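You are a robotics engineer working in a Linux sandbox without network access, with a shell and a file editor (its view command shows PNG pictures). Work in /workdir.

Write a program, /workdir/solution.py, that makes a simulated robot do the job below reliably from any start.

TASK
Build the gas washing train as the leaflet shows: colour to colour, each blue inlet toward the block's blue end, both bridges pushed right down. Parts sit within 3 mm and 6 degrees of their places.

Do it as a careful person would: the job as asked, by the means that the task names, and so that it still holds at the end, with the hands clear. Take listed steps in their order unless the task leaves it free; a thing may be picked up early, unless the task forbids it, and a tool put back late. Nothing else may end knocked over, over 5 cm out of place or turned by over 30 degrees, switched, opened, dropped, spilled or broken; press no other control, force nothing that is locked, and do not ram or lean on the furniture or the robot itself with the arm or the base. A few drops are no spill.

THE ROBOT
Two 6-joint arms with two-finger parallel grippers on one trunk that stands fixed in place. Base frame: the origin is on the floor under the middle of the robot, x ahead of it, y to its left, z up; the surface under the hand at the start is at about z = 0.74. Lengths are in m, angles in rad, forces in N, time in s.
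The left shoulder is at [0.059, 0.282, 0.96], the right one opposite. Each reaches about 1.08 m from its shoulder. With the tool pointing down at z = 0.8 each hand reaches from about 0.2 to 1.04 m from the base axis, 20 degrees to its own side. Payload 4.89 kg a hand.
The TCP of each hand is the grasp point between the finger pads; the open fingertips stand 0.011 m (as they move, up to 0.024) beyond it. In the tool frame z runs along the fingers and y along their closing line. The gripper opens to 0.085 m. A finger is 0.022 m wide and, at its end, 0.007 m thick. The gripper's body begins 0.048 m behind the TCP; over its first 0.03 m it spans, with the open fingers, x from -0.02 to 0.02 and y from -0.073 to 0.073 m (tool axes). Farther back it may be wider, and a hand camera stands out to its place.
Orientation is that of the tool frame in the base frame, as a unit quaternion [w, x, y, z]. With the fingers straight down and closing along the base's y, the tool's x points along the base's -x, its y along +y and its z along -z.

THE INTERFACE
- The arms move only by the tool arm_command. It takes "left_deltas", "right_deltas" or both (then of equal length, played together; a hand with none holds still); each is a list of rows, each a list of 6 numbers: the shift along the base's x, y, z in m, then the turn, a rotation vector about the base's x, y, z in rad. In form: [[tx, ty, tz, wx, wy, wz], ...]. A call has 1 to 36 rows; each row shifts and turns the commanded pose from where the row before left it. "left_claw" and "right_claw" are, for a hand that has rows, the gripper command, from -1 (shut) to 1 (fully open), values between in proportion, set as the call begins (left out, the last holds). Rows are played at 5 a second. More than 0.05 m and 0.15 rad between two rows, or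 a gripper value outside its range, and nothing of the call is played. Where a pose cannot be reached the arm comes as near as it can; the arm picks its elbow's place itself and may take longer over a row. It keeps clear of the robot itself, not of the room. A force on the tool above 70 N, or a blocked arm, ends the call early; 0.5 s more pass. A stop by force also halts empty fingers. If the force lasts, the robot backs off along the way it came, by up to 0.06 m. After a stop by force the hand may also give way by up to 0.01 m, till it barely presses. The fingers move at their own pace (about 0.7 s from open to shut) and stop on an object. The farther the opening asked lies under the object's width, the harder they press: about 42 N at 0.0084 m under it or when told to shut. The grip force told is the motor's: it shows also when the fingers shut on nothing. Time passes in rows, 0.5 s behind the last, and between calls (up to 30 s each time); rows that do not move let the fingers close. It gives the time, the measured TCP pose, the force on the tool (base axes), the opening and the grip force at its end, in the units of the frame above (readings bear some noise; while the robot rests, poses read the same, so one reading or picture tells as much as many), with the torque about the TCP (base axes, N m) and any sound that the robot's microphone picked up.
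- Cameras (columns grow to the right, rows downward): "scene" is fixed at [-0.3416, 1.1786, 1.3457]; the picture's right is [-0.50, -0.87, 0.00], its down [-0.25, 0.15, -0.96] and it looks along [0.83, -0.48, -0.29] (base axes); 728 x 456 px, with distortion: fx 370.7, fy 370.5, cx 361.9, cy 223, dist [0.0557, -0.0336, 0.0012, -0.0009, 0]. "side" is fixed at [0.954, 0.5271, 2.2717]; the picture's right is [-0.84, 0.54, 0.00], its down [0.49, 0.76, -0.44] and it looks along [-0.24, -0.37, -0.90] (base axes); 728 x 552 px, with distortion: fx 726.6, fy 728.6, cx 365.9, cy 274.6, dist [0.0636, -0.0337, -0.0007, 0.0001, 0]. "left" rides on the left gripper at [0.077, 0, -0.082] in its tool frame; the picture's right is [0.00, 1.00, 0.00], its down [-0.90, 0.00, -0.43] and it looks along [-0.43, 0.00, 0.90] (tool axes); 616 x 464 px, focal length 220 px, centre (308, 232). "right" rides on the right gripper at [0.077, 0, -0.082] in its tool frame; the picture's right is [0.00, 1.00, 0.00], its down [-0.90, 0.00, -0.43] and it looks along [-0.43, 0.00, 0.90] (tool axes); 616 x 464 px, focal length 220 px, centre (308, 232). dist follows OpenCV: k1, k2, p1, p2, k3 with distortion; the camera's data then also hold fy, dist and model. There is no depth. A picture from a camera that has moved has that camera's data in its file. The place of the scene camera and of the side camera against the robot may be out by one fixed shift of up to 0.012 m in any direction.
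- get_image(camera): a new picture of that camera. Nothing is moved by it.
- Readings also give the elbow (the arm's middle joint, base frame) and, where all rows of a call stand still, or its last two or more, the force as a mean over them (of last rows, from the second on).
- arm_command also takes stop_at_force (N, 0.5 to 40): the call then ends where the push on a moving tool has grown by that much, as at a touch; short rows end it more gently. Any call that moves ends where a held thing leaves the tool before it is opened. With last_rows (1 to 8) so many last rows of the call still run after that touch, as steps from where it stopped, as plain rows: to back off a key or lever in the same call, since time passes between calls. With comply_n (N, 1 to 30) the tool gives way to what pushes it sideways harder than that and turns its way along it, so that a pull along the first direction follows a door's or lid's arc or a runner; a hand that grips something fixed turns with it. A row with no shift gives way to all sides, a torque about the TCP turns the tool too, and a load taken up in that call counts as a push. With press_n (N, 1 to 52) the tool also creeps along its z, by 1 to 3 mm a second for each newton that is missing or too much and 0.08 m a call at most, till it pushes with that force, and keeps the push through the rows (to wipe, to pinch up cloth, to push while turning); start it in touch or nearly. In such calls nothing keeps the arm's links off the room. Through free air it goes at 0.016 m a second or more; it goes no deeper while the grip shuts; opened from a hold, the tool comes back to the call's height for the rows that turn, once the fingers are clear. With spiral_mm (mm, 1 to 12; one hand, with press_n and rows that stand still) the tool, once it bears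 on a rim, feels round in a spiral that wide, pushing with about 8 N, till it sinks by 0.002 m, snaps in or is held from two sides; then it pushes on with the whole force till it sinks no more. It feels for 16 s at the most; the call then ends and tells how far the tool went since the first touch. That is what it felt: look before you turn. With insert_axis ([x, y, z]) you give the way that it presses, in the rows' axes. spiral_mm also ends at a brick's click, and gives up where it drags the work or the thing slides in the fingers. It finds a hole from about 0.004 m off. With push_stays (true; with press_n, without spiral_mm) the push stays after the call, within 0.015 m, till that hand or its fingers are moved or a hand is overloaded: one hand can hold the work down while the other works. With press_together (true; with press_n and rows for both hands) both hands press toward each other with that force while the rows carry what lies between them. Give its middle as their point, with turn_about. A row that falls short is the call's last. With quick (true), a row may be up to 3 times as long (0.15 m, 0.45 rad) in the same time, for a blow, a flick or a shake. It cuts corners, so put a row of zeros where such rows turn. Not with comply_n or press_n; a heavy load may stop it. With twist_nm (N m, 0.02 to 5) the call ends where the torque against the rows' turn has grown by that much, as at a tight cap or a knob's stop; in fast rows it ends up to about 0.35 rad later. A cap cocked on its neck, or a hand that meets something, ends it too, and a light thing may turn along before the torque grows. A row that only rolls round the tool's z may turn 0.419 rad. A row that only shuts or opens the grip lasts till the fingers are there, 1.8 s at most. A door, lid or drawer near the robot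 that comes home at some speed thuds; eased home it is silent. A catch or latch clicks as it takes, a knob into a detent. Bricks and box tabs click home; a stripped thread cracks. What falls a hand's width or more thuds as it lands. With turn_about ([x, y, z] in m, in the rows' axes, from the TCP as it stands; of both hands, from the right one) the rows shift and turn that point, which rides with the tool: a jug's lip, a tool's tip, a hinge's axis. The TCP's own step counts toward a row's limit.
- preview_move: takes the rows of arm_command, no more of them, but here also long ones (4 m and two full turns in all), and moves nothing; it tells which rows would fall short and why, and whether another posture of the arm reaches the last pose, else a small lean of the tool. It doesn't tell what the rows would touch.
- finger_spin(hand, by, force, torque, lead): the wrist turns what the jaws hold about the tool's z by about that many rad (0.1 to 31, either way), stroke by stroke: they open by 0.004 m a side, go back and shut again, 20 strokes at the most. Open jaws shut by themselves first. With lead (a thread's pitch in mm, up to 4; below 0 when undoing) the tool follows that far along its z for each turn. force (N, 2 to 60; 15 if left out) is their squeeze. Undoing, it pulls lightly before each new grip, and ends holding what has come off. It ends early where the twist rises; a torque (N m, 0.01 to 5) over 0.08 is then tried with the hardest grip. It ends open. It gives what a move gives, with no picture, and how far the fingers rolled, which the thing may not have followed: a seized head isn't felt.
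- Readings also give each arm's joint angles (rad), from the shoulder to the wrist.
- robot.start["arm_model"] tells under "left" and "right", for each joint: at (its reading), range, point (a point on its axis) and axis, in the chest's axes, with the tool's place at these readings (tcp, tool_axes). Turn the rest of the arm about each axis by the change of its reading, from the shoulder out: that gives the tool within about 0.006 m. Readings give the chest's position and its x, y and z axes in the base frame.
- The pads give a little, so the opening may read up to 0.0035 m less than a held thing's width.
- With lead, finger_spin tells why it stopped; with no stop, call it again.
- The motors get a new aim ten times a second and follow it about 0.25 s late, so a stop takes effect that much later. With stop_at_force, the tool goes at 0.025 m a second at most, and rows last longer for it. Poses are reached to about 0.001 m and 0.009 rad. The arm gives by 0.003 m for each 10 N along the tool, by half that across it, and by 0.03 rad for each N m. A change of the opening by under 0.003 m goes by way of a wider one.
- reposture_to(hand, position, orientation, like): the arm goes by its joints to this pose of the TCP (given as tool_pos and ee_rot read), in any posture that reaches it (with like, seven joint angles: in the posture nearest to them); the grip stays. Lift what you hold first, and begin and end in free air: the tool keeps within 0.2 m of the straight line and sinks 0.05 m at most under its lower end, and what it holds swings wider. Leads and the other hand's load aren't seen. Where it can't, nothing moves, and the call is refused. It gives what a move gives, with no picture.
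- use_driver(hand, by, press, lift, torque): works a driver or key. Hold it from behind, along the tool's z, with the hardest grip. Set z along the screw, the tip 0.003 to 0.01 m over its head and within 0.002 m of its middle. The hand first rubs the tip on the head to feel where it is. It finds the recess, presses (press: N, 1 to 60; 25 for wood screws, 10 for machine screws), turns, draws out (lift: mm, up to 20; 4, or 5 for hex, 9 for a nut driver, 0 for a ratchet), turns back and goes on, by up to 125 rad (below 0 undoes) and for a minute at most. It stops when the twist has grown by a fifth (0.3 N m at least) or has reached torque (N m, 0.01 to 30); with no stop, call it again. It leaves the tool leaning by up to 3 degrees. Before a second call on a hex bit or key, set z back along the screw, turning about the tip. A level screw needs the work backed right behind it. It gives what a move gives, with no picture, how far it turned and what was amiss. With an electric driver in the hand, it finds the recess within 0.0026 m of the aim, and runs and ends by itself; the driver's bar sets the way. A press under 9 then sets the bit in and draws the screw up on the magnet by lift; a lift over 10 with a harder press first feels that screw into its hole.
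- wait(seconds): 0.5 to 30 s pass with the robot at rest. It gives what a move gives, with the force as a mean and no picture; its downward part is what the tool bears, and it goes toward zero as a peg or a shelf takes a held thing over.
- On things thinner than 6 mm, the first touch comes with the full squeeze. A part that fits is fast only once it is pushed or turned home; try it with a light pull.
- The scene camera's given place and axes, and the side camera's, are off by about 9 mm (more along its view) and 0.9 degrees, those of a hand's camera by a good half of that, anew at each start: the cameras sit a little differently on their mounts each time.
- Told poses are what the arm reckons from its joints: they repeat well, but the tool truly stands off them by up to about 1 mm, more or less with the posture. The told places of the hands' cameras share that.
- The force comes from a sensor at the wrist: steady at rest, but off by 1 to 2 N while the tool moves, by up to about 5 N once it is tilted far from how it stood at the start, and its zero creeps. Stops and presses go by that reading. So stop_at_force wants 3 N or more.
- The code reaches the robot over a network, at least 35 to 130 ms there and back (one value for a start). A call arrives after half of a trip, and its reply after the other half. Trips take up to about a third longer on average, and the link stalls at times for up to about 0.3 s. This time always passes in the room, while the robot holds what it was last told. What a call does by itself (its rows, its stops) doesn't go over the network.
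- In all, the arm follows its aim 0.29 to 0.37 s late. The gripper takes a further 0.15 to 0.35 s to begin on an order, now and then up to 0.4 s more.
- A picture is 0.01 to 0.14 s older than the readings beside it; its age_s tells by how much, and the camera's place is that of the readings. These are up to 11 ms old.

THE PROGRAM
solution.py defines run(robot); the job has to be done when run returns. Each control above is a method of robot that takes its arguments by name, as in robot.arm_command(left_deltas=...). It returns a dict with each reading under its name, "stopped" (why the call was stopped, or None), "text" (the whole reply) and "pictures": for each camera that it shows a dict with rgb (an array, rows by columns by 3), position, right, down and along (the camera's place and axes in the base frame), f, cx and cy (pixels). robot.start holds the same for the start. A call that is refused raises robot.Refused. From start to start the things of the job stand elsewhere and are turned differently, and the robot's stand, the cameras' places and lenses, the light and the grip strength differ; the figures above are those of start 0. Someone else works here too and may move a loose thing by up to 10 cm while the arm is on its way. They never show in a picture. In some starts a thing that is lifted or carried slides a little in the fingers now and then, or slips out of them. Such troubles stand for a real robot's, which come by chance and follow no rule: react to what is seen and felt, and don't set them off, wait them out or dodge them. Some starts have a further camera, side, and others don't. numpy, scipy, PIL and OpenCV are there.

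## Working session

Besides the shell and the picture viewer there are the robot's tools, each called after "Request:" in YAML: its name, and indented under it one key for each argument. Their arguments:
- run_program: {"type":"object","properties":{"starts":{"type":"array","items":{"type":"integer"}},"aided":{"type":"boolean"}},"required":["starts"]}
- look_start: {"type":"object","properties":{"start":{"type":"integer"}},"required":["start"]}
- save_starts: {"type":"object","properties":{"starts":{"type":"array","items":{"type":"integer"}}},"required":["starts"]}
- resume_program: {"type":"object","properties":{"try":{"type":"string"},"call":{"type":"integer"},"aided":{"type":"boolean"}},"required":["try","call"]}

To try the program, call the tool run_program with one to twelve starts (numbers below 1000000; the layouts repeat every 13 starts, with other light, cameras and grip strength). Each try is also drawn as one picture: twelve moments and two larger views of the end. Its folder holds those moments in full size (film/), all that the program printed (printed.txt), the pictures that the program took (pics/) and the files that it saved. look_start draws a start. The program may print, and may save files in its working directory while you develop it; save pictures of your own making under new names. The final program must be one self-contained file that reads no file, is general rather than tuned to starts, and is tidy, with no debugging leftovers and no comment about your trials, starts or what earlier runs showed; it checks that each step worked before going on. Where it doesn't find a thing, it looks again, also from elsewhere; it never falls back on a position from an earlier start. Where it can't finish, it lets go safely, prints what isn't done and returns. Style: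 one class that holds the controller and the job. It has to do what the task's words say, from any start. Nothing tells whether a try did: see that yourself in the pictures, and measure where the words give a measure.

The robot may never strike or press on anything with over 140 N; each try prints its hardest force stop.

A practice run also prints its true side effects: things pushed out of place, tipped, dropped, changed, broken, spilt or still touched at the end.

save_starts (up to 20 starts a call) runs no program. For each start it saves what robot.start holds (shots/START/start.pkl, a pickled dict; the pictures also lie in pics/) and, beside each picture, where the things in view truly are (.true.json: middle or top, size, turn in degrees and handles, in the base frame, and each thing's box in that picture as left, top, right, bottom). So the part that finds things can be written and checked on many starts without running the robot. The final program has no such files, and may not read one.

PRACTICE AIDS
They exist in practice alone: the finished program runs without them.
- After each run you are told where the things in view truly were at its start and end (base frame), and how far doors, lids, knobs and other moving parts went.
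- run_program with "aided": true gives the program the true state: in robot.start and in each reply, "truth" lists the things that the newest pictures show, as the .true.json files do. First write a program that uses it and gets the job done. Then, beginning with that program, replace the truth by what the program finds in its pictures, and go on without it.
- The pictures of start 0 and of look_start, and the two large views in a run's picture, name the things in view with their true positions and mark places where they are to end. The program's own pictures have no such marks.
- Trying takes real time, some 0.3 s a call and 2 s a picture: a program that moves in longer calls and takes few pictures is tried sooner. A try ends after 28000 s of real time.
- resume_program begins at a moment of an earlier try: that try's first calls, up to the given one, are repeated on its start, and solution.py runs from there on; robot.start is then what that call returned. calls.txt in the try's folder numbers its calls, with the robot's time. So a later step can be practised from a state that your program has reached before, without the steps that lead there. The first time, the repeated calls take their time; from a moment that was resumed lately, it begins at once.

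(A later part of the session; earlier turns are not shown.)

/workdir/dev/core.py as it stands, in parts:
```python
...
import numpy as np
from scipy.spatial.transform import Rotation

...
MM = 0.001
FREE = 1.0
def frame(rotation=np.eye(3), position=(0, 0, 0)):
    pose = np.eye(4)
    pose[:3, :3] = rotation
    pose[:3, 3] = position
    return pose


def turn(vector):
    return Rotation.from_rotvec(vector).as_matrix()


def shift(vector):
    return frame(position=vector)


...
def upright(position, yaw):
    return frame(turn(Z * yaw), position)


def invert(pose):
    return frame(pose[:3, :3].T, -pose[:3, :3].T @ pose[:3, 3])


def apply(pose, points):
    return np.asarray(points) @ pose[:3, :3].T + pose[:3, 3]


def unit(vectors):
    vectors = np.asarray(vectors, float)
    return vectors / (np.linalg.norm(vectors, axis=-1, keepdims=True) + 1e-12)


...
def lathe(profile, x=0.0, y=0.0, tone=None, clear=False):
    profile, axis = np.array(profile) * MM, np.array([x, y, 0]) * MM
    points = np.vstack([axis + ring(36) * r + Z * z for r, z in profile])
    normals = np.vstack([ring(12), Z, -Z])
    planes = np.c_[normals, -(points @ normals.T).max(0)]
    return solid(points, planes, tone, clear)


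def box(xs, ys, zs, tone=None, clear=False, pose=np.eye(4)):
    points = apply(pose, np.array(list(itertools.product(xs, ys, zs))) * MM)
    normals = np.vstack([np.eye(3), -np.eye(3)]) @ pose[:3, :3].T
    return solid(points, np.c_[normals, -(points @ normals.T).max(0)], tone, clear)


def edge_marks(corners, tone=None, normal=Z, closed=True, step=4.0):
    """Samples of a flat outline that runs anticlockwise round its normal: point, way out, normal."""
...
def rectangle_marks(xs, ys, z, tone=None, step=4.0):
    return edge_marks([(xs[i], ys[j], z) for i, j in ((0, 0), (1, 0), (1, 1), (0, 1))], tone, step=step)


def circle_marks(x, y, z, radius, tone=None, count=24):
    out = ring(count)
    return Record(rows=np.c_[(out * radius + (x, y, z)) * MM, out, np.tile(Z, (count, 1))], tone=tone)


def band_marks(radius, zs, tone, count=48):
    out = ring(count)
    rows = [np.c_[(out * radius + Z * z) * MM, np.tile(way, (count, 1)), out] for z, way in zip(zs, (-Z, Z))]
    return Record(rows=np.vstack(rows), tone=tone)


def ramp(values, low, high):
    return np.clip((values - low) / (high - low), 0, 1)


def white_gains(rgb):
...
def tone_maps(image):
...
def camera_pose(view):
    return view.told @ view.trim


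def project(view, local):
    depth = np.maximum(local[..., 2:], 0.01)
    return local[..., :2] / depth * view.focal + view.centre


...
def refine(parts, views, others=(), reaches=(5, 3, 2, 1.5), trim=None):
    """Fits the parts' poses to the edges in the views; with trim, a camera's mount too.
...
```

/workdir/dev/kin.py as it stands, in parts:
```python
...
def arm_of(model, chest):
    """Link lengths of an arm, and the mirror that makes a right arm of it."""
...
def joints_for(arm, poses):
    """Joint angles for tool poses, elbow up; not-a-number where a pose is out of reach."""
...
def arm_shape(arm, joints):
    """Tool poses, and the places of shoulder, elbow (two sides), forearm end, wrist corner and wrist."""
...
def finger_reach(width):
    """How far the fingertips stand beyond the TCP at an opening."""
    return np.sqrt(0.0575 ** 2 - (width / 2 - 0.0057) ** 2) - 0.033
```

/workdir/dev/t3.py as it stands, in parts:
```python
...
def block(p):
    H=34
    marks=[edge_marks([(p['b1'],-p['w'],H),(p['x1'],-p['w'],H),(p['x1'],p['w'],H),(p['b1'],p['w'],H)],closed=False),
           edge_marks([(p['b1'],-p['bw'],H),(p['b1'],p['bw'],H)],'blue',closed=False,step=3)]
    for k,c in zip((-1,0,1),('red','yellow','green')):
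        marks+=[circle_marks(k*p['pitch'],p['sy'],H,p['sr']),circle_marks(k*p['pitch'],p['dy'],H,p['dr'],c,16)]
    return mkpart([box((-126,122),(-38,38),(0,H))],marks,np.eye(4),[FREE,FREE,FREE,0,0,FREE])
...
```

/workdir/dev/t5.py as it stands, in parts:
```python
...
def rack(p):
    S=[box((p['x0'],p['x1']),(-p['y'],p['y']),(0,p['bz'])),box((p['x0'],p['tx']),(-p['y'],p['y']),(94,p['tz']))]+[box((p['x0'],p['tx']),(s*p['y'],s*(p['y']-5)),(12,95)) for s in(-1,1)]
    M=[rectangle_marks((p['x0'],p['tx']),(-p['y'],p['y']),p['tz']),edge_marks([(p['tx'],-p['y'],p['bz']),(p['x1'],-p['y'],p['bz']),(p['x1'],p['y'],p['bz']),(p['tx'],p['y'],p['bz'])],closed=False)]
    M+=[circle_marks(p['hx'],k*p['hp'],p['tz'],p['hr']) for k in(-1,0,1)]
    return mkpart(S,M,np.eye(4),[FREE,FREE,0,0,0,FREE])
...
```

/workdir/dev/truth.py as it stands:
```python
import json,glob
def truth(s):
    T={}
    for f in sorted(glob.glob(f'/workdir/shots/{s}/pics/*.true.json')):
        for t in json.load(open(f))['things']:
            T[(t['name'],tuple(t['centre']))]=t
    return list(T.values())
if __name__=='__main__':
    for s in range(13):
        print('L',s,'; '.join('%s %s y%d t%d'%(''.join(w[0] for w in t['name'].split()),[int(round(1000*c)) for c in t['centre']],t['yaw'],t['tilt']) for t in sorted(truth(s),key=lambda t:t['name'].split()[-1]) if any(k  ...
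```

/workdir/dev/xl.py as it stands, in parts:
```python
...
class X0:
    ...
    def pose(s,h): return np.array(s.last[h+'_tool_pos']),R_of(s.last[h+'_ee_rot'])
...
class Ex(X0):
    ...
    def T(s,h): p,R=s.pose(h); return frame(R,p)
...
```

```bash
cd /workdir; cat > dev/parts.py <<'EOF'
from kin import *

COLOURS = ("red", "yellow", "green")
TABLE = 0.74
PITCH, BLOCK_TOP, SOCKET_FLOOR = 76, 34, 8.5
BOTTLE_TOP, NIPPLE_X, NIPPLE_TOP, SLEEVE_X = 105, 17, 52, 21
DIP_TUBE = {"red": 45, "yellow": 85, "green": 85}
ANY_POSE = (FREE,) * 6
STANDING = (FREE, FREE, 0.3 * MM, 0, 0, FREE)


def new_part(kind, colour, solids, marks=(), slack=ANY_POSE):
    return Record(kind=kind, colour=colour, name=f"{colour} {kind}" if colour else kind, solids=solids,
                  marks=list(marks), pose=None, basis=np.eye(4), slack=np.array(slack, float),
                  support=0.0, samples=0)


def block_model():
    top = BLOCK_TOP
    marks = [edge_marks([(-106, -38, top), (122, -38, top), (122, 38, top), (-106, 38, top)], closed=False),
             edge_marks([(-106.2, -35, top), (-106.2, 35, top)], "blue", closed=False, step=3)]
    for index, colour in enumerate(COLOURS):
        x = (index - 1) * PITCH
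        marks += [circle_marks(x, 0, top, 21.5), circle_marks(x, -29.7, top, 5.2, colour, 16)]
    return new_part("block", None, [box((-126, 122), (-38, 38), (0, top))], marks, STANDING)


def rack_model():
    solids = [box((-62.5, 62.5), (-85, 85), (0, 12)), box((-62.5, -6.5), (-85, 85), (82, 100))]
    solids += [box((-62.5, -6.5), ys, (12, 82)) for ys in ((-85, -79), (79, 85))]
    solids += [lathe([(3, 12), (3, 34)], x=43.5, y=y) for y in (-61, -19, 19, 61)]
    marks = [rectangle_marks((-62.5, -6.5), (-85, 85), 100),
             edge_marks([(-6.5, -85, 12), (62.5, -85, 12), (62.5, 85, 12), (-6.5, 85, 12)], closed=False)]
    marks += [circle_marks(-34.5, y, 100, 13) for y in (-56, 0, 56)]
    return new_part("rack", None, solids, marks, STANDING)


def leaflet_model():
    corners = np.array([(-210, -96, 3), (210, -96, 3), (210, 45, 263), (-210, 45, 263)])
    slope = unit(corners[2] - corners[1])
    sheet = frame(np.c_[X, slope, np.cross(X, slope)], corners[:2].mean(0) * MM)
    solids = [box((-210, 210), (0, 297), (-8, 0), pose=sheet), box((-210, 210), (-96, 96), (0, 3))]
    return new_part("leaflet", None, solids, [edge_marks(corners, "white", sheet[:3, 2], step=12)], STANDING)


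def bottle_model(colour):
    solids = [lathe([(20.8, 0), (20.8, 76)], clear=True), lathe([(17, 76), (17, BOTTLE_TOP)], clear=True)]
    return new_part("bottle", colour, solids, [band_marks(20.8, (53.2, 68.5), colour)],
                    (FREE, FREE, 0.3 * MM, 0, 0, 0))


def head_model(colour):
    nipple = [(3.87, NIPPLE_TOP - 1.8), (2.9, NIPPLE_TOP - 0.3)]
    solids = [lathe([(16.8, 0), (16.8, 14), (14.8, 15.9)], tone=colour),
              lathe([(10.3, -21), (11.8, -18), (12.25, 0)], tone="white"),
              lathe([(3.87, 32)] + nipple, x=NIPPLE_X, tone="white"),
              lathe([(3.87, 35.5)] + nipple, x=-NIPPLE_X, tone="blue"),
              lathe([(5.95, 30.3), (5.95, 35.5)], x=-NIPPLE_X, tone="blue"),
              box((-19, 19), (-3.5, 3.5), (16, 31), clear=True),
              lathe([(4.5 if colour == "green" else 3.2, -DIP_TUBE[colour]), (3.2, -21)], clear=True)]
    return new_part("head", colour, solids)


def bridge_model():
    solids = [lathe([(7.55, 0), (7.55, 19)], x=side * SLEEVE_X, tone="red") for side in (-1, 1)]
    solids += [lathe([(4.5, 19), (4.5, 40)], x=side * SLEEVE_X, clear=True) for side in (-1, 1)]
    solids += [box((-23, 23), (-4.5, 4.5), (37, 46), clear=True)]
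    return new_part("bridge", None, solids)
EOF
cat > dev/search.py <<'EOF'
from parts import *


def new_view(picture, trim, gains):
    """A hand camera's picture with its colour maps; .open masks out the rim and the gripper's own fingers."""
    rgb = picture["rgb"]
    image = rgb.astype(np.float32) * gains
    axes = Rotation.from_matrix(np.c_[picture["right"], picture["down"], picture["along"]]).as_matrix()
    dark = (cv2.blur(rgb.max(2), (3, 3)) < 50).astype(np.uint8)
    dark[:int(0.56 * len(rgb))] = 0
    dark = cv2.morphologyEx(dark, cv2.MORPH_OPEN, np.ones((7, 7), np.uint8))
    clear = np.pad(1 - cv2.dilate(dark, np.ones((25, 25), np.uint8))[4:-4, 4:-4], 4)
    return Record(told=frame(axes, picture["position"]), trim=trim, image=image, maps=tone_maps(image),
                  open=clear.astype(np.float32), focal=picture["f"],
                  centre=np.array([picture["cx"], picture["cy"]]) - 0.5)


def new_grid(low, high, step):
    return Record(low=np.array(low[:2], float), step=step,
                  size=tuple(np.ceil((np.array(high[:2]) - low[:2]) / step).astype(int)))


def plan_map(view, image, grid, z):
    """The picture as it falls on the level z; rows run along y and columns along x."""
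    to_camera = invert(camera_pose(view))
    local = np.c_[to_camera[:3, :2] * grid.step, apply(to_camera, np.r_[grid.low, z])]
    lens = np.array([[view.focal, 0, view.centre[0]], [0, view.focal, view.centre[1]], [0, 0, 1]])
    return cv2.warpPerspective(image, lens @ local, grid.size, flags=cv2.INTER_LINEAR | cv2.WARP_INVERSE_MAP)


def worth(view):
    """How much each pixel tells about the table top: nothing where it looks level or shows the gripper."""
    rows, columns = np.indices(view.open.shape)
    rays = unit(np.dstack([columns - view.centre[0], rows - view.centre[1], np.full(rows.shape, view.focal)]))
    return (view.open * ramp(-rays @ camera_pose(view)[2, :3], 0.3, 0.6)).astype(np.float32)


def peaks(scores, spread, count):
    """Indices of the highest local maxima, the best first."""
    found = np.argwhere((scores == ndimage.maximum_filter(scores, spread)) & (scores > 0))
    return found[np.argsort(-scores[tuple(found.T)])[:count]]


def standing_guesses(part, views, low, high, count=4):
    """Likely poses of a thing that stands on the table, from the edges and colours of its marks."""
    grid, fine = new_grid(low, high, 5 * MM), new_grid(np.array(low) - 1.25 * MM, high, 2.5 * MM)
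    weights = [worth(view) for view in views]
    border = 50
    levels = {}

    def level(z, tone):
        if (z, tone) not in levels:
            total, seen = 0.0, 0.0
            for view, weight in zip(views, weights):
                share = plan_map(view, weight, grid, TABLE + z)
                if tone:
                    values = plan_map(view, view.maps[tone], fine, TABLE + z)
                    values = cv2.resize(cv2.dilate(values, np.ones((3, 3))), grid.size, interpolation=cv2.INTER_AREA)
                else:
                    plan = plan_map(view, view.image, fine, TABLE + z)
                    along_x, along_y = (cv2.Sobel(plan, -1, *order) / 4 for order in ((1, 0), (0, 1)))
                    doubled = np.dstack([(along_x ** 2 - along_y ** 2).sum(2), 2 * (along_x * along_y).sum(2)])
                    doubled /= np.linalg.norm(doubled, axis=2, keepdims=True) + 25 ** 2
                    values = cv2.resize(cv2.GaussianBlur(doubled, (0, 0), 1), grid.size, interpolation=cv2.INTER_AREA)
                    values = values[..., 0] + 1j * values[..., 1]
                total, seen = total + values * share, seen + share
            levels[z, tone] = np.pad(total / (seen + 0.5), border)
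        return levels[z, tone]

    probes = []
    for marks in part.marks:
        for point, out, _ in marks.rows[::4].reshape(-1, 3, 3):
            if abs(out[2]) < 0.01 or abs(out[0]) < 0.01:
                probes.append((point, np.arctan2(out[1], out[0]), level(round(point[2], 2), None)))
            if marks.tone:
                inside = point - out * (5 * MM)
                probes.append((inside, None, level(round(inside[2], 2), marks.tone)))
    yaws = np.radians(np.arange(0, 360, 4))
    scores = np.zeros((len(yaws),) + grid.size[::-1], np.float32)
    for score, yaw in zip(scores, yaws):
        for point, angle, values in probes:
            column, row = np.round(turn(Z * yaw) @ point / grid.step).astype(int)[:2] + border
            window = values[row:row + grid.size[1], column:column + grid.size[0]]
            score += window if angle is None else (window * np.complex64(np.exp(-2j * (angle + yaw)))).real
    return [upright(np.r_[grid.low + np.array([column, row]) * grid.step, TABLE], yaws[index])
            for index, row, column in peaks(scores, 9, count)]
EOF
sed -i 's/^from scipy.spatial.transform import Rotation/from scipy import ndimage\nfrom scipy.spatial.transform import Rotation/' dev/core.py
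cat > dev/t1.py <<'EOF'
import sys,os,time; sys.path.insert(0,'dev')
from du import *
from search import *
from truth import truth
for s in sorted(map(int,os.listdir('shots'))):
    st=pickle.load(open(f'shots/{s}/start.pkl','rb')); T={t['name']:t for t in truth(s)}
    out=[]
    t0=time.time()
    for h in('right','left'):
        p=st['pictures'][h]; v=new_view(p,np.eye(4),white_gains(p['rgb']))
        c=np.array(p['position']); 
        b=block_model(); G=standing_guesses(b,[v],np.maximum(c-.75,(.1,-2,0)),c+.75,3)
        res=[]
        for g in G:
            b.pose=g; b.slack=np.array([FREE,FREE,.01,.02,.02,FREE]); refine([b],[v],reaches=(5,3,2,1.5))
            res.append('%3d %.2f/%3d'%(1000*np.linalg.norm(b.pose[:2,3]-T['bottle block']['centre'][:2]),b.support,b.samples))
        out.append(' , '.join(res))
    print(s,' | '.join(out),'%.1f'%(time.time()-t0),flush=True)
EOF
python3 dev/t1.py
```

```text
0   3 0.99/276 ,   3 0.67/276 ,  76 0.58/276 |   8 0.99/276 ,   7 0.67/276 , 169 0.55/276 1.4
1   8 1.00/276 ,   7 0.67/276 ,  68 0.63/216 |  12 0.99/276 , 268 0.49/276 ,  12 0.66/276 1.4
2   2 0.99/276 ,   2 0.67/276 ,  74 0.48/276 |   2 0.99/276 ,   1 0.68/276 ,  78 0.48/271 1.4
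3   1 0.99/276 ,   1 0.67/276 , 341 0.41/276 |  31 0.41/145 , 206 0.53/276 , 204 0.32/276 1.4
4   3 0.99/276 ,   7 0.66/276 ,  78 0.55/276 |   0 0.94/276 ,   1 0.62/276 ,  78 0.51/276 1.4
5   2 0.99/276 ,   3 0.68/276 ,  75 0.51/276 | 795 0.41/276 , 231 0.41/244 , 755 0.35/247 1.3
6   5 0.87/276 ,   3 0.64/276 ,  70 0.47/276 | 198 0.49/276 , 218 0.29/276 , 149 0.37/276 1.3
7   5 0.96/276 ,   5 0.64/276 ,  71 0.49/276 | 218 0.36/276 , 154 0.36/247 , 153 0.42/276 1.3
8   5 0.97/276 ,   5 0.66/276 ,  75 0.52/276 |   5 1.00/276 ,   5 0.68/276 ,  79 0.56/276 1.4
9   6 0.94/276 ,   6 0.62/276 ,  71 0.49/276 |   2 0.97/176 ,   2 0.76/180 ,  72 0.57/257 1.4
10   6 1.00/276 ,   6 0.72/276 ,  82 0.55/276 | 231 0.24/236 , 812 0.44/170 , 170 0.42/276 1.4
11   1 0.99/184 , 145 0.37/214 ,   9 0.72/161 |  12 0.98/110 , 189 0.39/276 , 285 0.41/267 1.2
12   1 0.96/276 ,   1 0.64/276 ,  74 0.47/276 |   7 0.99/117 , 284 0.46/276 , 258 0.43/276 1.3
13   6 0.98/276 ,   7 0.67/276 ,  80 0.59/276 |  14 1.00/181 , 187 0.35/276 ,  14 0.65/214 1.4
14   3 0.92/276 ,   2 0.62/276 ,  73 0.44/276 |   4 0.98/276 ,   6 0.65/276 ,  77 0.53/276 1.4
15   9 0.99/276 ,   6 0.64/276 ,  67 0.57/276 |   3 1.00/276 ,   2 0.68/276 ,  74 0.55/276 1.4
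16   3 0.97/276 ,   3 0.66/276 , 367 0.54/276 |  12 1.00/276 ,  13 0.70/276 ,  67 0.57/276 1.4
17   2 0.99/276 ,   1 0.65/276 ,  77 0.50/276 |   5 0.96/276 ,   4 0.69/276 , 148 0.48/276 1.4
18   3 1.00/276 ,   3 0.67/276 ,  74 0.52/276 | 248 0.45/276 , 248 0.47/276 , 744 0.33/276 1.3
19   6 0.99/268 ,   5 0.74/272 ,  77 0.59/276 |  11 0.97/129 , 211 0.45/276 ,  69 0.53/207 1.2
20   1 1.00/276 ,   1 0.68/276 ,  75 0.53/276 | 211 0.46/216 , 731 0.36/276 , 292 0.46/276 1.3
21   5 0.99/276 ,   5 0.67/276 , 307 0.37/276 |   3 1.00/276 ,   2 0.68/276 ,  74 0.54/276 1.4
22   7 1.00/276 ,   6 0.68/276 ,  72 0.58/276 |  11 0.99/273 ,  11 0.71/276 ,  74 0.53/276 1.4
23   1 0.99/276 ,   1 0.68/276 ,  76 0.54/276 |   2 1.00/116 ,  39 0.43/169 , 144 0.47/273 1.3
24  10 0.93/276 ,   9 0.62/276 , 304 0.37/276 |   7 1.00/206 ,   7 0.75/226 ,  72 0.56/276 1.3
25   5 0.95/276 ,   5 0.63/276 ,  73 0.54/276 |   4 1.00/139 ,  28 0.50/179 ,  71 0.59/217 1.2
26   5 0.99/276 ,   1 0.67/276 , 347 0.58/236 |   1 0.93/171 , 171 0.45/276 , 186 0.31/276 1.4
27   4 0.86/276 ,  12 0.50/276 ,  79 0.44/276 | 237 0.50/276 , 247 0.51/276 , 189 0.45/250 1.4
100   5 0.98/276 ,   5 0.66/276 ,  75 0.53/276 |   2 1.00/222 ,  16 0.54/240 , 180 0.47/239 1.4
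1001   5 0.96/276 ,   5 0.66/276 , 313 0.46/276 | 151 0.49/207 , 174 0.42/248 , 147 0.60/197 1.4
20002   8 0.88/276 ,   8 0.64/276 , 350 0.54/276 |   8 1.00/276 ,  11 0.69/276 , 224 0.53/276 1.4
300003   4 0.87/276 ,   4 0.61/276 ,  71 0.52/276 |  13 0.97/276 ,  13 0.64/276 ,  70 0.55/276 1.3
999999   1 0.99/276 ,   3 0.67/276 ,  77 0.58/276 |   4 0.99/276 ,   3 0.70/276 ,  75 0.57/276 1.4
```

```bash
cd /workdir; cat > dev/space.py <<'EOF'
from search import *

OPEN = 0.0852


def beads(start, end, count, radius, xs=(0,)):
    """Spheres along a line in the tool's y-z plane, in millimetres."""
    return [(x, y, z, radius) for y, z in np.linspace(start, end, count) for x in xs]


def finger_spheres(width):
    """One finger's linkage and its mirror image: x, y, z and radius in the tool frame."""
    half, tip = width / 2 / MM, finger_reach(width) / MM
    knuckle = np.array([55, -63]) + np.array([7, -24]) * width / OPEN
    joint, heel = (half + 7.5, tip - 44.5), (half + 25.5, tip - 51)
    finger = (beads((half, tip), (half + 7.5, tip), 2, 0, np.linspace(-11, 11, 5))
              + beads((half + 3.75, tip - 3.75), (half + 3.75, tip - 33.75), 7, 3.75, np.linspace(-7.3, 7.3, 4))
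              + beads((half + 7, tip - 13), (half + 7, tip - 38), 4, 6.5, (-1.5, 1.5))
              + beads((13.2, -77.5), joint, 7, 6.5, (-13, -4.5, 4.5, 13))
              + beads(knuckle, heel, 5, 6.5, (-7, 7)) + beads(joint, heel, 3, 6.5, (-7, 7))
              + beads((30, -84), knuckle, 4, 7, (-6.5, 6.5)))
    finger = np.array(finger) * MM
    return np.vstack([finger, finger * (1, -1, 1, 1)])


def gripper_spheres(width):
    body = (beads((-13, -61), (13, -61), 3, 11, (-9, 9)) + beads((-27, -84), (27, -84), 4, 16, (-8, 8))
            + beads((0, -120), (0, -210), 5, 41) + beads((-6, -99), (6, -99), 2, 23, (82,))
            + beads((0, -110), (0, -110), 1, 17, (52,)) + beads((-6, -102), (6, -102), 2, 21, (-37,)))
    return np.vstack([finger_spheres(width), np.array(body) * MM])


def placed(poses, spheres):
    """Spheres given in a moving frame, at each of its poses."""
    centres = spheres[:, :3] @ np.swapaxes(poses[:, :3, :3], 1, 2) + poses[:, None, :3, 3]
    return np.dstack([centres, np.broadcast_to(spheres[:, 3], centres.shape[:2])])


def link_spheres(skeleton):
    """Spheres of shoulder and upper arm (8), forearm (8) and wrist (4)."""
    links = ((0, 1, 8, 0.062), (2, 3, 8, 0.052), (4, 5, 4, 0.05))
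    centres = np.concatenate([np.linspace(skeleton[:, a], skeleton[:, b], count, axis=1)
                              for a, b, count, _ in links], axis=1)
    radii = np.concatenate([[radius] * count for _, _, count, radius in links])
    return np.dstack([centres, np.broadcast_to(radii, centres.shape[:2])])


def gaps_between(first, second):
    distances = np.linalg.norm(first[:, :, None, :3] - second[:, None, :, :3], axis=3)
    return (distances - first[:, :, None, 3] - second[:, None, :, 3]).min((1, 2))


def obstacles_of(parts, skip=()):
    obstacles = []
    for part in parts:
        for body in part.solids:
            if not any(body is other for other in skip):
                points = apply(part.pose, body.points)
                obstacles.append((body.planes @ invert(part.pose), points.min(0), points.max(0)))
    return obstacles


def clearance(spheres, obstacles, floor=-np.inf, far=0.03):
    """For each set of spheres, the least gap to the obstacles and the floor, up to far."""
    least = np.minimum((spheres[..., 2] - spheres[..., 3]).min(1) - floor, far)
    lows, highs = spheres[..., :3] - spheres[..., 3:] - far, spheres[..., :3] + spheres[..., 3:] + far
    lowest, highest = lows.min(1), highs.max(1)
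    for planes, low, high in obstacles:
        near = np.flatnonzero(np.all((lowest < high) & (highest > low), axis=1))
        sets, members = np.nonzero(np.all((lows[near] < high) & (highs[near] > low), axis=2))
        chosen = spheres[near[sets], members]
        gaps = (chosen[:, :3] @ planes[:, :3].T + planes[:, 3]).max(1) - chosen[:, 3]
        np.minimum.at(least, near[sets], gaps)
    return least


def step_between(start, end):
    """Shift and rotation vector, in base axes, from one pose to another."""
    rotation = end[..., :3, :3] @ np.swapaxes(start[..., :3, :3], -1, -2)
    return np.concatenate([end[..., :3, 3] - start[..., :3, 3], Rotation.from_matrix(rotation).as_rotvec()], -1)


def straight(start, end, stride):
    step = step_between(start, end)
    count = int(np.ceil(max(np.linalg.norm(step[:3]) / stride, np.linalg.norm(step[3:]) / (3 * stride), 1)))
    return np.array([frame(turn(step[3:] * share) @ start[:3, :3], start[:3, 3] + step[:3] * share)
                     for share in np.linspace(0, 1, count + 1)])


def sweep(arm, start, end, stride):
    """Tool poses along a straight line in joint space."""
    poses = arm_shape(arm, np.linspace(start, end, 9))[0]
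    steps = step_between(poses[:-1], poses[1:])
    longest = max(np.linalg.norm(steps[:, :3], axis=1).max(), np.linalg.norm(steps[:, 3:], axis=1).max() / 3.2)
    return arm_shape(arm, np.linspace(start, end, int(8 * longest / stride) + 2))[0]


def tool_down(yaw, pitch=0.0):
    return turn(Z * yaw) @ np.diag([-1.0, 1.0, -1.0]) @ turn(Y * pitch)
EOF
cat > dev/main.py <<'EOF'
from scipy.spatial import ConvexHull
from space import *

HANDS = ("left", "right")


class Setback(Exception):
    """A step did not work out; the job looks again and goes on from what it sees."""


class GasTrain:
    def __init__(self, robot):
        self.robot, self.reading = robot, robot.start
        chest = np.array(robot.start["chest position"])
        self.arms = {hand: arm_of(robot.start["arm_model"][hand], chest) for hand in HANDS}
        self.trims = {hand: np.eye(4) for hand in HANDS}
        self.gains = {hand: [] for hand in HANDS}
        self.calibrated = set()
        self.hand = "right"
        self.table = TABLE
        self.held = None
        self.views = [self.view_of(hand, robot.start["pictures"][hand]) for hand in HANDS]
        self.mount = invert(self.tool()) @ self.views[1].told
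        self.room_points = [point for hand in HANDS for point in
                            (self.arms[hand].base * self.arms[hand].mirror, self.tool(hand)[:3, 3])]
        self.block, self.rack, self.leaflet = block_model(), rack_model(), leaflet_model()
        self.bottles = [bottle_model(colour) for colour in COLOURS]
        self.heads = [head_model(colour) for colour in COLOURS]
        self.bridges = [bridge_model(), bridge_model()]
        self.loose = self.bottles + self.heads + self.bridges

    def note(self, *words):
        pass

    # Readings and pictures

    def tool(self, hand=None):
        hand = hand or self.hand
        w, x, y, z = self.reading[f"{hand}_ee_rot"]
        return frame(Rotation.from_quat([x, y, z, w]).as_matrix(), self.reading[f"{hand}_tool_pos"])

    def width(self, hand=None):
        return float(np.clip(self.reading[f"{hand or self.hand}_width"], 0, OPEN))

    def view_of(self, hand, picture):
        self.gains[hand].append(white_gains(picture["rgb"]))
        view = new_view(picture, self.trims[hand], np.median(self.gains[hand][:10], axis=0))
        fingers = placed(self.tool(hand)[None], finger_spheres(self.width(hand)))[0]
        mask_out(view, fingers, 1 * MM if hand in self.calibrated else 7 * MM)
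        return view

    def picture(self):
        view = self.view_of(self.hand, self.robot.get_image(camera=self.hand)["pictures"][self.hand])
        self.views = self.views[-15:] + [view]
        return view

    def known(self, *but):
        parts = [self.block, self.rack, self.leaflet] + self.loose
        return [part for part in parts if part.pose is not None and not any(part is other for other in but)]

    # Room to move

    def free(self, poses, hand=None):
        """Which tool poses the arm can take, clear of the robot itself and above the known part of the room."""
        hand = hand or self.hand
        arm, other = self.arms[hand], HANDS[hand == "left"]
        joints = joints_for(arm, poses)
        good = np.all((joints > arm.limits[:, 0] + 0.04) & (joints < arm.limits[:, 1] - 0.04), axis=1)
        good &= (joints[:, 2] > 0.25) & (np.abs(joints[:, 4] - np.pi / 2) < 1.3)
        poses, skeleton = poses[good], arm_shape(arm, joints[good])[1]
        links, body = link_spheres(skeleton), placed(poses, gripper_spheres(OPEN)[-10:])
        column = np.array([[np.r_[arm.base * arm.mirror - Z * drop, 0.075] for drop in (0, 0.06, 0.12, 0.18)]])
        own = np.minimum(gaps_between(np.hstack([body, links[:, 15:]]), links[:, :8]), gaps_between(body, column))
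        own = np.minimum(own, gaps_between(body[:, 5:], links[:, 8:16]))
        walls = ConvexHull(np.array(self.room_points + [part.pose[:3, 3] for part in self.known()])[:, :2]).equations
        beyond = (skeleton[:, [3, 5], :2] @ walls[:, :2].T + walls[:, 2]).max(2)
        good[good] = (own > 0.015) & np.all(beyond < (0.2, 0.1), axis=1)
        return good

    def gaps(self, poses, obstacles, width, hand=None):
        """The least gap between the arm, with its gripper, and the obstacles or the table at each pose."""
        arm = self.arms[hand or self.hand]
        links = link_spheres(arm_shape(arm, joints_for(arm, poses))[1])
        return clearance(np.hstack([placed(poses, gripper_spheres(width)), links[:, 8:]]), obstacles, self.table)

    def route(self, start, goal, width, load=None, hand=None):
        """The lowest way from one tool pose to another that clears everything, or None."""
        hand = hand or self.hand
        arm = self.arms[hand]
        obstacles = obstacles_of(self.known(load.part if load else None))

        def raised(pose, height, inward):
            toward = unit((arm.base * arm.mirror - pose[:3, 3]) * (1, 1, 0))
            return shift(Z * max(height - pose[2, 3], 0) + toward * inward) @ pose

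        low = min(start[2, 3], goal[2, 3])
        for rise, inward in itertools.product((0, 0.05, 0.1, 0.15, 0.21, 0.28, 0.36), (0, 0.05, 0.12, -0.08)):
            stops = [start, raised(start, low + rise, inward), raised(goal, low + rise, inward), goal]
            joints = joints_for(arm, np.array(stops if rise else [start, goal]))
            if not np.isfinite(joints).all():
                continue
            poses = np.vstack([sweep(arm, a, b, 0.012) for a, b in zip(joints, joints[1:])])
            run = np.r_[0, np.cumsum(np.linalg.norm(step_between(poses[:-1], poses[1:]) * STEP_SCALE, axis=1))]
            if not self.free(poses, hand)[run > 0.03].all():
                continue
            gaps = self.gaps(poses, obstacles, width, hand)
            if load:
                gaps = np.minimum(gaps, clearance(placed(poses @ load.grip, load.part.skin), obstacles, self.table))
            wanted = np.minimum(np.minimum(gaps[0] + 0.1 * run, gaps[-1] + 0.1 * (run[-1] - run)) - 2 * MM, 0.02)
            if np.all(gaps >= wanted):
                legs = [sweep(arm, a, b, 0.036) for a, b in zip(joints, joints[1:]) if np.abs(a - b).max() > 1e-6]
                return np.vstack([start[None]] + legs)
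        return None

    # Moves

    def follow(self, poses, width=None, **options):
        """Plays the steps between the poses; tells whether the move ran to its end."""
        rows = step_between(poses[:-1], poses[1:]).tolist() + [[0.0] * 6]
        if width is not None:
            options[f"{self.hand}_claw"] = float(np.clip(2 * width / OPEN - 1, -1, 1))
        for first in range(0, len(rows), 36):
            self.reading = self.robot.arm_command(**{f"{self.hand}_deltas": rows[first:first + 36]}, **options)
            if self.reading["stopped"]:
                return False
        return True

    def travel(self, goal, width=None):
        poses = self.route(self.tool(), goal, max(self.width(), width or 0), self.held)
        if poses is None:
            raise Setback("no free way for the arm")
        if not self.follow(poses, width) or np.linalg.norm(step_between(self.tool(), goal) * STEP_SCALE) > 0.008:
            raise Setback("the arm did not arrive")

    def park(self):
        arm = self.arms[self.hand]
        goal = frame(tool_down(0), arm.base * arm.mirror + (0.3, 0, 0.2))
        self.room_points.append(goal[:3, 3])
        self.travel(goal)

    def use(self, hand):
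        """Makes this the working hand; the other one waits beside its shoulder."""
        if hand != self.hand:
            self.park()
            self.hand = hand
        if hand not in self.calibrated:
            self.calibrate()

    # Looking

    def viewpoint(self, target, rotation, distance):
        camera = rotation @ self.mount[:3, :3]
        return frame(camera, target - camera[:, 2] * distance) @ invert(self.mount)

    def circle(self, target, pitches):
        """Pictures of a place from several sides, from above everything that may stand on the table."""
        views = []
        outward = target - self.arms[self.hand].base * self.arms[self.hand].mirror
        yaws = np.arctan2(outward[1], outward[0]) + np.linspace(-2.2, 2.2, len(pitches))
        joints = joints_for(self.arms[self.hand], self.tool())
        poses = []
        for yaw, pitch in zip(yaws, pitches):
            options = np.array([self.viewpoint(target, tool_down(yaw, pitch + extra), 0.3) for extra in (0, 0.15, -0.15, 0.3)])
            along = options[:, :3, :3] @ self.mount[:3, 2]
            options[:, :3, 3] += along * ((self.table + SURVEY_HEIGHT - options[:, 2, 3]) / along[:, 2])[:, None]
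            poses += list(options[self.free(options)][:1])
        rolls = joints_for(self.arms[self.hand], np.array(poses).reshape(-1, 4, 4))[:, 5]
        if len(poses) and abs(rolls[-1] - joints[5]) < abs(rolls[0] - joints[5]):
            poses.reverse()
        for pose in poses:
            self.travel(pose, OPEN)
            views.append(self.picture())
        return views

    def find_standing(self, part, views, near, reach, slack=None):
        """Searches the views for the block, the rack or the leaflet; tells whether it is there."""
        best, others = None, self.known(part)
        low = np.maximum(near - reach, (0.1, -np.inf, 0))
        for guess in standing_guesses(part, views, low, near + reach):
            trial = moved(part, guess, slack)
            refine([trial], views, others, (7, 4, 2, 1.5))
            self.note("guess", trial)
            if trial.samples > 60 and trial.support > part.needs and (best is None or trial.support > best.support):
                best = trial
        part.pose = best and upright(np.r_[best.pose[:2, 3], self.table], yaw_of(best.pose))
        return best is not None

    def calibrate(self):
        """Finds how the camera really sits on the hand, from the block seen from several sides."""
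        views = self.circle(self.block.pose[:3, 3] + Z * BLOCK_TOP * MM, (0.2, -0.15, 0.2, -0.15, 0.2))
        trial = moved(self.block, self.block.pose, (FREE, FREE, 3 * MM, 0, 0, FREE))
        refine([trial], views, (), (12, 8, 5, 3, 2, 1.5, 1.5), self.trims[self.hand])
        self.note("calibrated", trial, step_between(np.eye(4), self.trims[self.hand]), len(views))
        if trial.support < 0.7 or len(views) < 3:
            raise Setback("the block is not where it was seen")
        self.block.pose, self.table = trial.pose, trial.pose[2, 3]
        self.calibrated.add(self.hand)

    def survey(self):
        for view in self.views[::-1]:
            if self.find_standing(self.block, [view], view.told[:3, 3], 0.75, (FREE, FREE, 0.01, 0.02, 0.02, FREE)):
                break
        centre = self.block.pose[:3, 3]
        hand = min(HANDS, key=lambda hand: np.linalg.norm(self.arms[hand].base * self.arms[hand].mirror - centre))
        self.hand = HANDS[hand == "left"]
        self.use(hand)
        self.find_standing(self.rack, self.views[-5:], centre, 0.6)
        self.circle(self.rack.pose[:3, 3] + Z * 0.03, (0, 0, 0, 0))
        self.find_standing(self.leaflet, self.views[-9:], centre, 0.8)
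EOF
python3 - <<'EOF'
import re
p='/workdir/dev/search.py'; s=open(p).read()
a=s.index('def new_view'); b=s.index('def new_grid')
s=s[:a]+'''def new_view(picture, trim, gains):
    """A hand camera's picture with its colour maps; .open is 1 where the picture may be used."""
    image = picture["rgb"].astype(np.float32) * gains
    axes = Rotation.from_matrix(np.c_[picture["right"], picture["down"], picture["along"]]).as_matrix()
    return Record(told=frame(axes, picture["position"]), trim=trim, image=image, maps=tone_maps(image),
                  open=np.pad(np.ones(np.subtract(image.shape[:2], 8), np.float32), 4), focal=picture["f"],
                  centre=np.array([picture["cx"], picture["cy"]]) - 0.5)


def mask_out(view, spheres, margin):
    local = apply(invert(camera_pose(view)), spheres[:, :3])
    ahead = local[:, 2] > 0.03
    radii = (spheres[ahead, 3] + margin) * view.focal / local[ahead, 2] + 3
    for pixel, radius in zip(project(view, local[ahead]).round().astype(int).tolist(), radii.astype(int).tolist()):
        cv2.circle(view.open, pixel, radius, 0, -1)


'''+s[b:]
open(p,'w').write(s)
p='/workdir/dev/parts.py'; s=open(p).read()
s=s.replace('''def new_part(kind, colour, solids, marks=(), slack=ANY_POSE):''','''def moved(part, pose, slack=None):
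    """A copy of a part to try another pose with."""
    return Record(**{**vars(part), "pose": pose, "slack": part.slack if slack is None else np.array(slack, float)})


def new_part(kind, colour, solids, marks=(), slack=ANY_POSE, needs=0.5):''').replace("support=0.0, samples=0)","support=0.0, samples=0, needs=needs)").replace("(0, top))], marks, STANDING)","(0, top))], marks, STANDING, 0.8)").replace("TABLE = 0.74\n","TABLE = 0.74\nSURVEY_HEIGHT = 0.32\nSTEP_SCALE = np.array([1, 1, 1, 0.2, 0.2, 0.2])\n")
s=s.replace("step=12)], STANDING)","step=12)], STANDING, 0.15)")
open(p,'w').write(s)
p='/workdir/dev/core.py'; s=open(p).read()
s=s.replace('''def invert(pose):''','''def yaw_of(pose):
    return np.arctan2(pose[1, 0], pose[0, 0])


def invert(pose):''')
open(p,'w').write(s)
EOF
cat > dev/devrun.py <<'EOF'
# development wrapper: logging around the real class
import sys,pickle,time,traceback
import numpy as np
from main import *
np.set_printoptions(precision=4,suppress=True,linewidth=200)
def fmt(w):
    if isinstance(w,Record) and hasattr(w,'solids'):
        if w.pose is None: return f'<{w.name} none>'
        R=w.pose[:3,:3]
        return '<%s %s yaw %.1f tilt %.1f sup %.2f/%d>'%(w.name,np.round(w.pose[:3,3]*1000,1),np.degrees(yaw_of(w.pose)),np.degrees(np.arccos(np.clip(R[2,2],-1,1))),w.support,w.samples)
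    if isinstance(w,(float,np.floating)): return '%.4g'%w
    return str(w)
class Dev(GasTrain):
    def __init__(s,robot):
        s.log=[]; s.t0=time.time(); s.calls=0
        super().__init__(robot)
    def note(s,*w): print('[%d p%d t%.0f]'%(s.calls,len(s.log)-1,s.reading['time_s']),*map(fmt,w),flush=True)
    def view_of(s,hand,picture):
        v=super().view_of(hand,picture); v.index=len(s.log)
        s.log.append(dict(hand=hand,picture=picture,reading={k:v for k,v in s.reading.items() if k not in('pictures','arm_model')},calibrated=hand in s.calibrated,
            poses=[None if p.pose is None else p.pose.copy() for p in s.everything()]))
        return v
    def everything(s): return [s.block,s.rack,s.leaflet]+s.loose if hasattr(s,'loose') else []
    def picture(s):
        s.calls+=1; return super().picture()
    def follow(s,poses,width=None,**o):
        s.calls+=(len(poses)+35)//36
        ok=super().follow(poses,width,**o); r=s.reading; h=s.hand
        extra=[l for l in r['text'].split('\n') if not l.startswith(('left','right','chest','time'))]
        if o or extra or width==0: s.note('  move',len(poses),o,r[h+'_tool_pos'],'F',r[h+'_ft_force'],'w',r[h+'_width'],extra or '')
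        return ok
    def save(s):
        pickle.dump(dict(log=s.log,trims=s.trims,table=s.table,start={k:v for k,v in s.robot.start.items() if k!='truth'},poses=[p.pose for p in s.everything()]),open('log.pkl','wb'))
        print('real time %.0f s, cpu %.0f s'%(time.time()-s.t0,time.process_time()))
EOF
cat > solution.py <<'EOF'
import sys; sys.path.insert(0,'/workdir/dev')
from devrun import *
def run(robot):
    j=Dev(robot)
    try:
        j.survey(); j.note(j.block,j.rack,j.leaflet)
    except Exception: traceback.print_exc(file=sys.stdout)
    j.save()
EOF
cat > dev/mock.py <<'EOF'
import sys,pickle; sys.path.insert(0,'/workdir/dev')
from devrun import *
class Mock:
    def __init__(s,start):
        s.start=pickle.load(open(f'/workdir/shots/{start}/start.pkl','rb')); s.r=dict(s.start)
    def arm_command(s,**k):
        for h in HANDS:
            if h+'_deltas' in k:
                w,x,y,z=s.r[h+'_ee_rot']; R=Rotation.from_quat([x,y,z,w]); p=np.array(s.r[h+'_tool_pos'])
                for row in k[h+'_deltas']:
                    assert np.linalg.norm(row[:3])<.05 and np.linalg.norm(row[3:])<.15,row
                    p=p+row[:3]; R=Rotation.from_rotvec(row[3:])*R
                x,y,z,w=R.as_quat(); s.r=dict(s.r); s.r[h+'_ee_rot']=[w,x,y,z]; s.r[h+'_tool_pos']=list(p)
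                s.r['time_s']+=len(k[h+'_deltas'])*.2+.5
                if h+'_claw' in k: s.r[h+'_width']=(k[h+'_claw']+1)/2*OPEN
        s.r['stopped']=None; s.r['text']='time'; return s.r
    def get_image(s,camera): return {'pictures':s.start['pictures']}
EOF
cat > dev/t2.py <<'EOF'
import sys; sys.path.insert(0,'dev')
from mock import *
from truth import truth
for s in list(range(13))+[19]:
    j=Dev(Mock(s)); T={t['name']:t for t in truth(s)}
    j.block.pose=upright(T['bottle block']['centre'][:2]+[.74],np.radians(T['bottle block']['yaw']))
    t=time.time(); j.hand='left'; j.park(); j.hand='right'
    n=len(j.circle(j.block.pose[:3,3]+Z*.034,(0.2, -0.15, 0.2, -0.15, 0.2)))
    j.rack.pose=upright(T['head rack']['centre'][:2]+[.74],np.radians(T['head rack']['yaw']))
    print(s,n,len(j.circle(j.rack.pose[:3,3]+Z*.03,(0,0,0,0))),j.reading['time_s'],time.time()-t)
EOF
python3 dev/t2.py
```

```text
0 5 4 31.2 0.4226408004760742
1 5 4 32.800000000000004 0.34605860710144043
2 5 4 32.2 0.3652918338775635
3 5 4 32.2 0.37423110008239746
4 5 4 31.6 0.380077600479126
5 5 4 35.2 0.37398695945739746
6 5 4 35.0 0.36745715141296387
7 5 4 35.2 0.3834187984466553
8 5 4 33.0 0.3619093894958496
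9 5 4 32.4 0.36507344245910645
10 5 4 35.2 0.36461710929870605
11 5 4 35.2 0.3644547462463379
12 5 4 34.800000000000004 0.3686518669128418Traceback (most recent call last):
  File "/workdir/dev/t2.py", line 9, in <module>
    j.rack.pose=upright(T['head rack']['centre'][:2]+[.74],np.radians(T['head rack']['yaw']))
                        ~^^^^^^^^^^^^^
KeyError: 'head rack'
```

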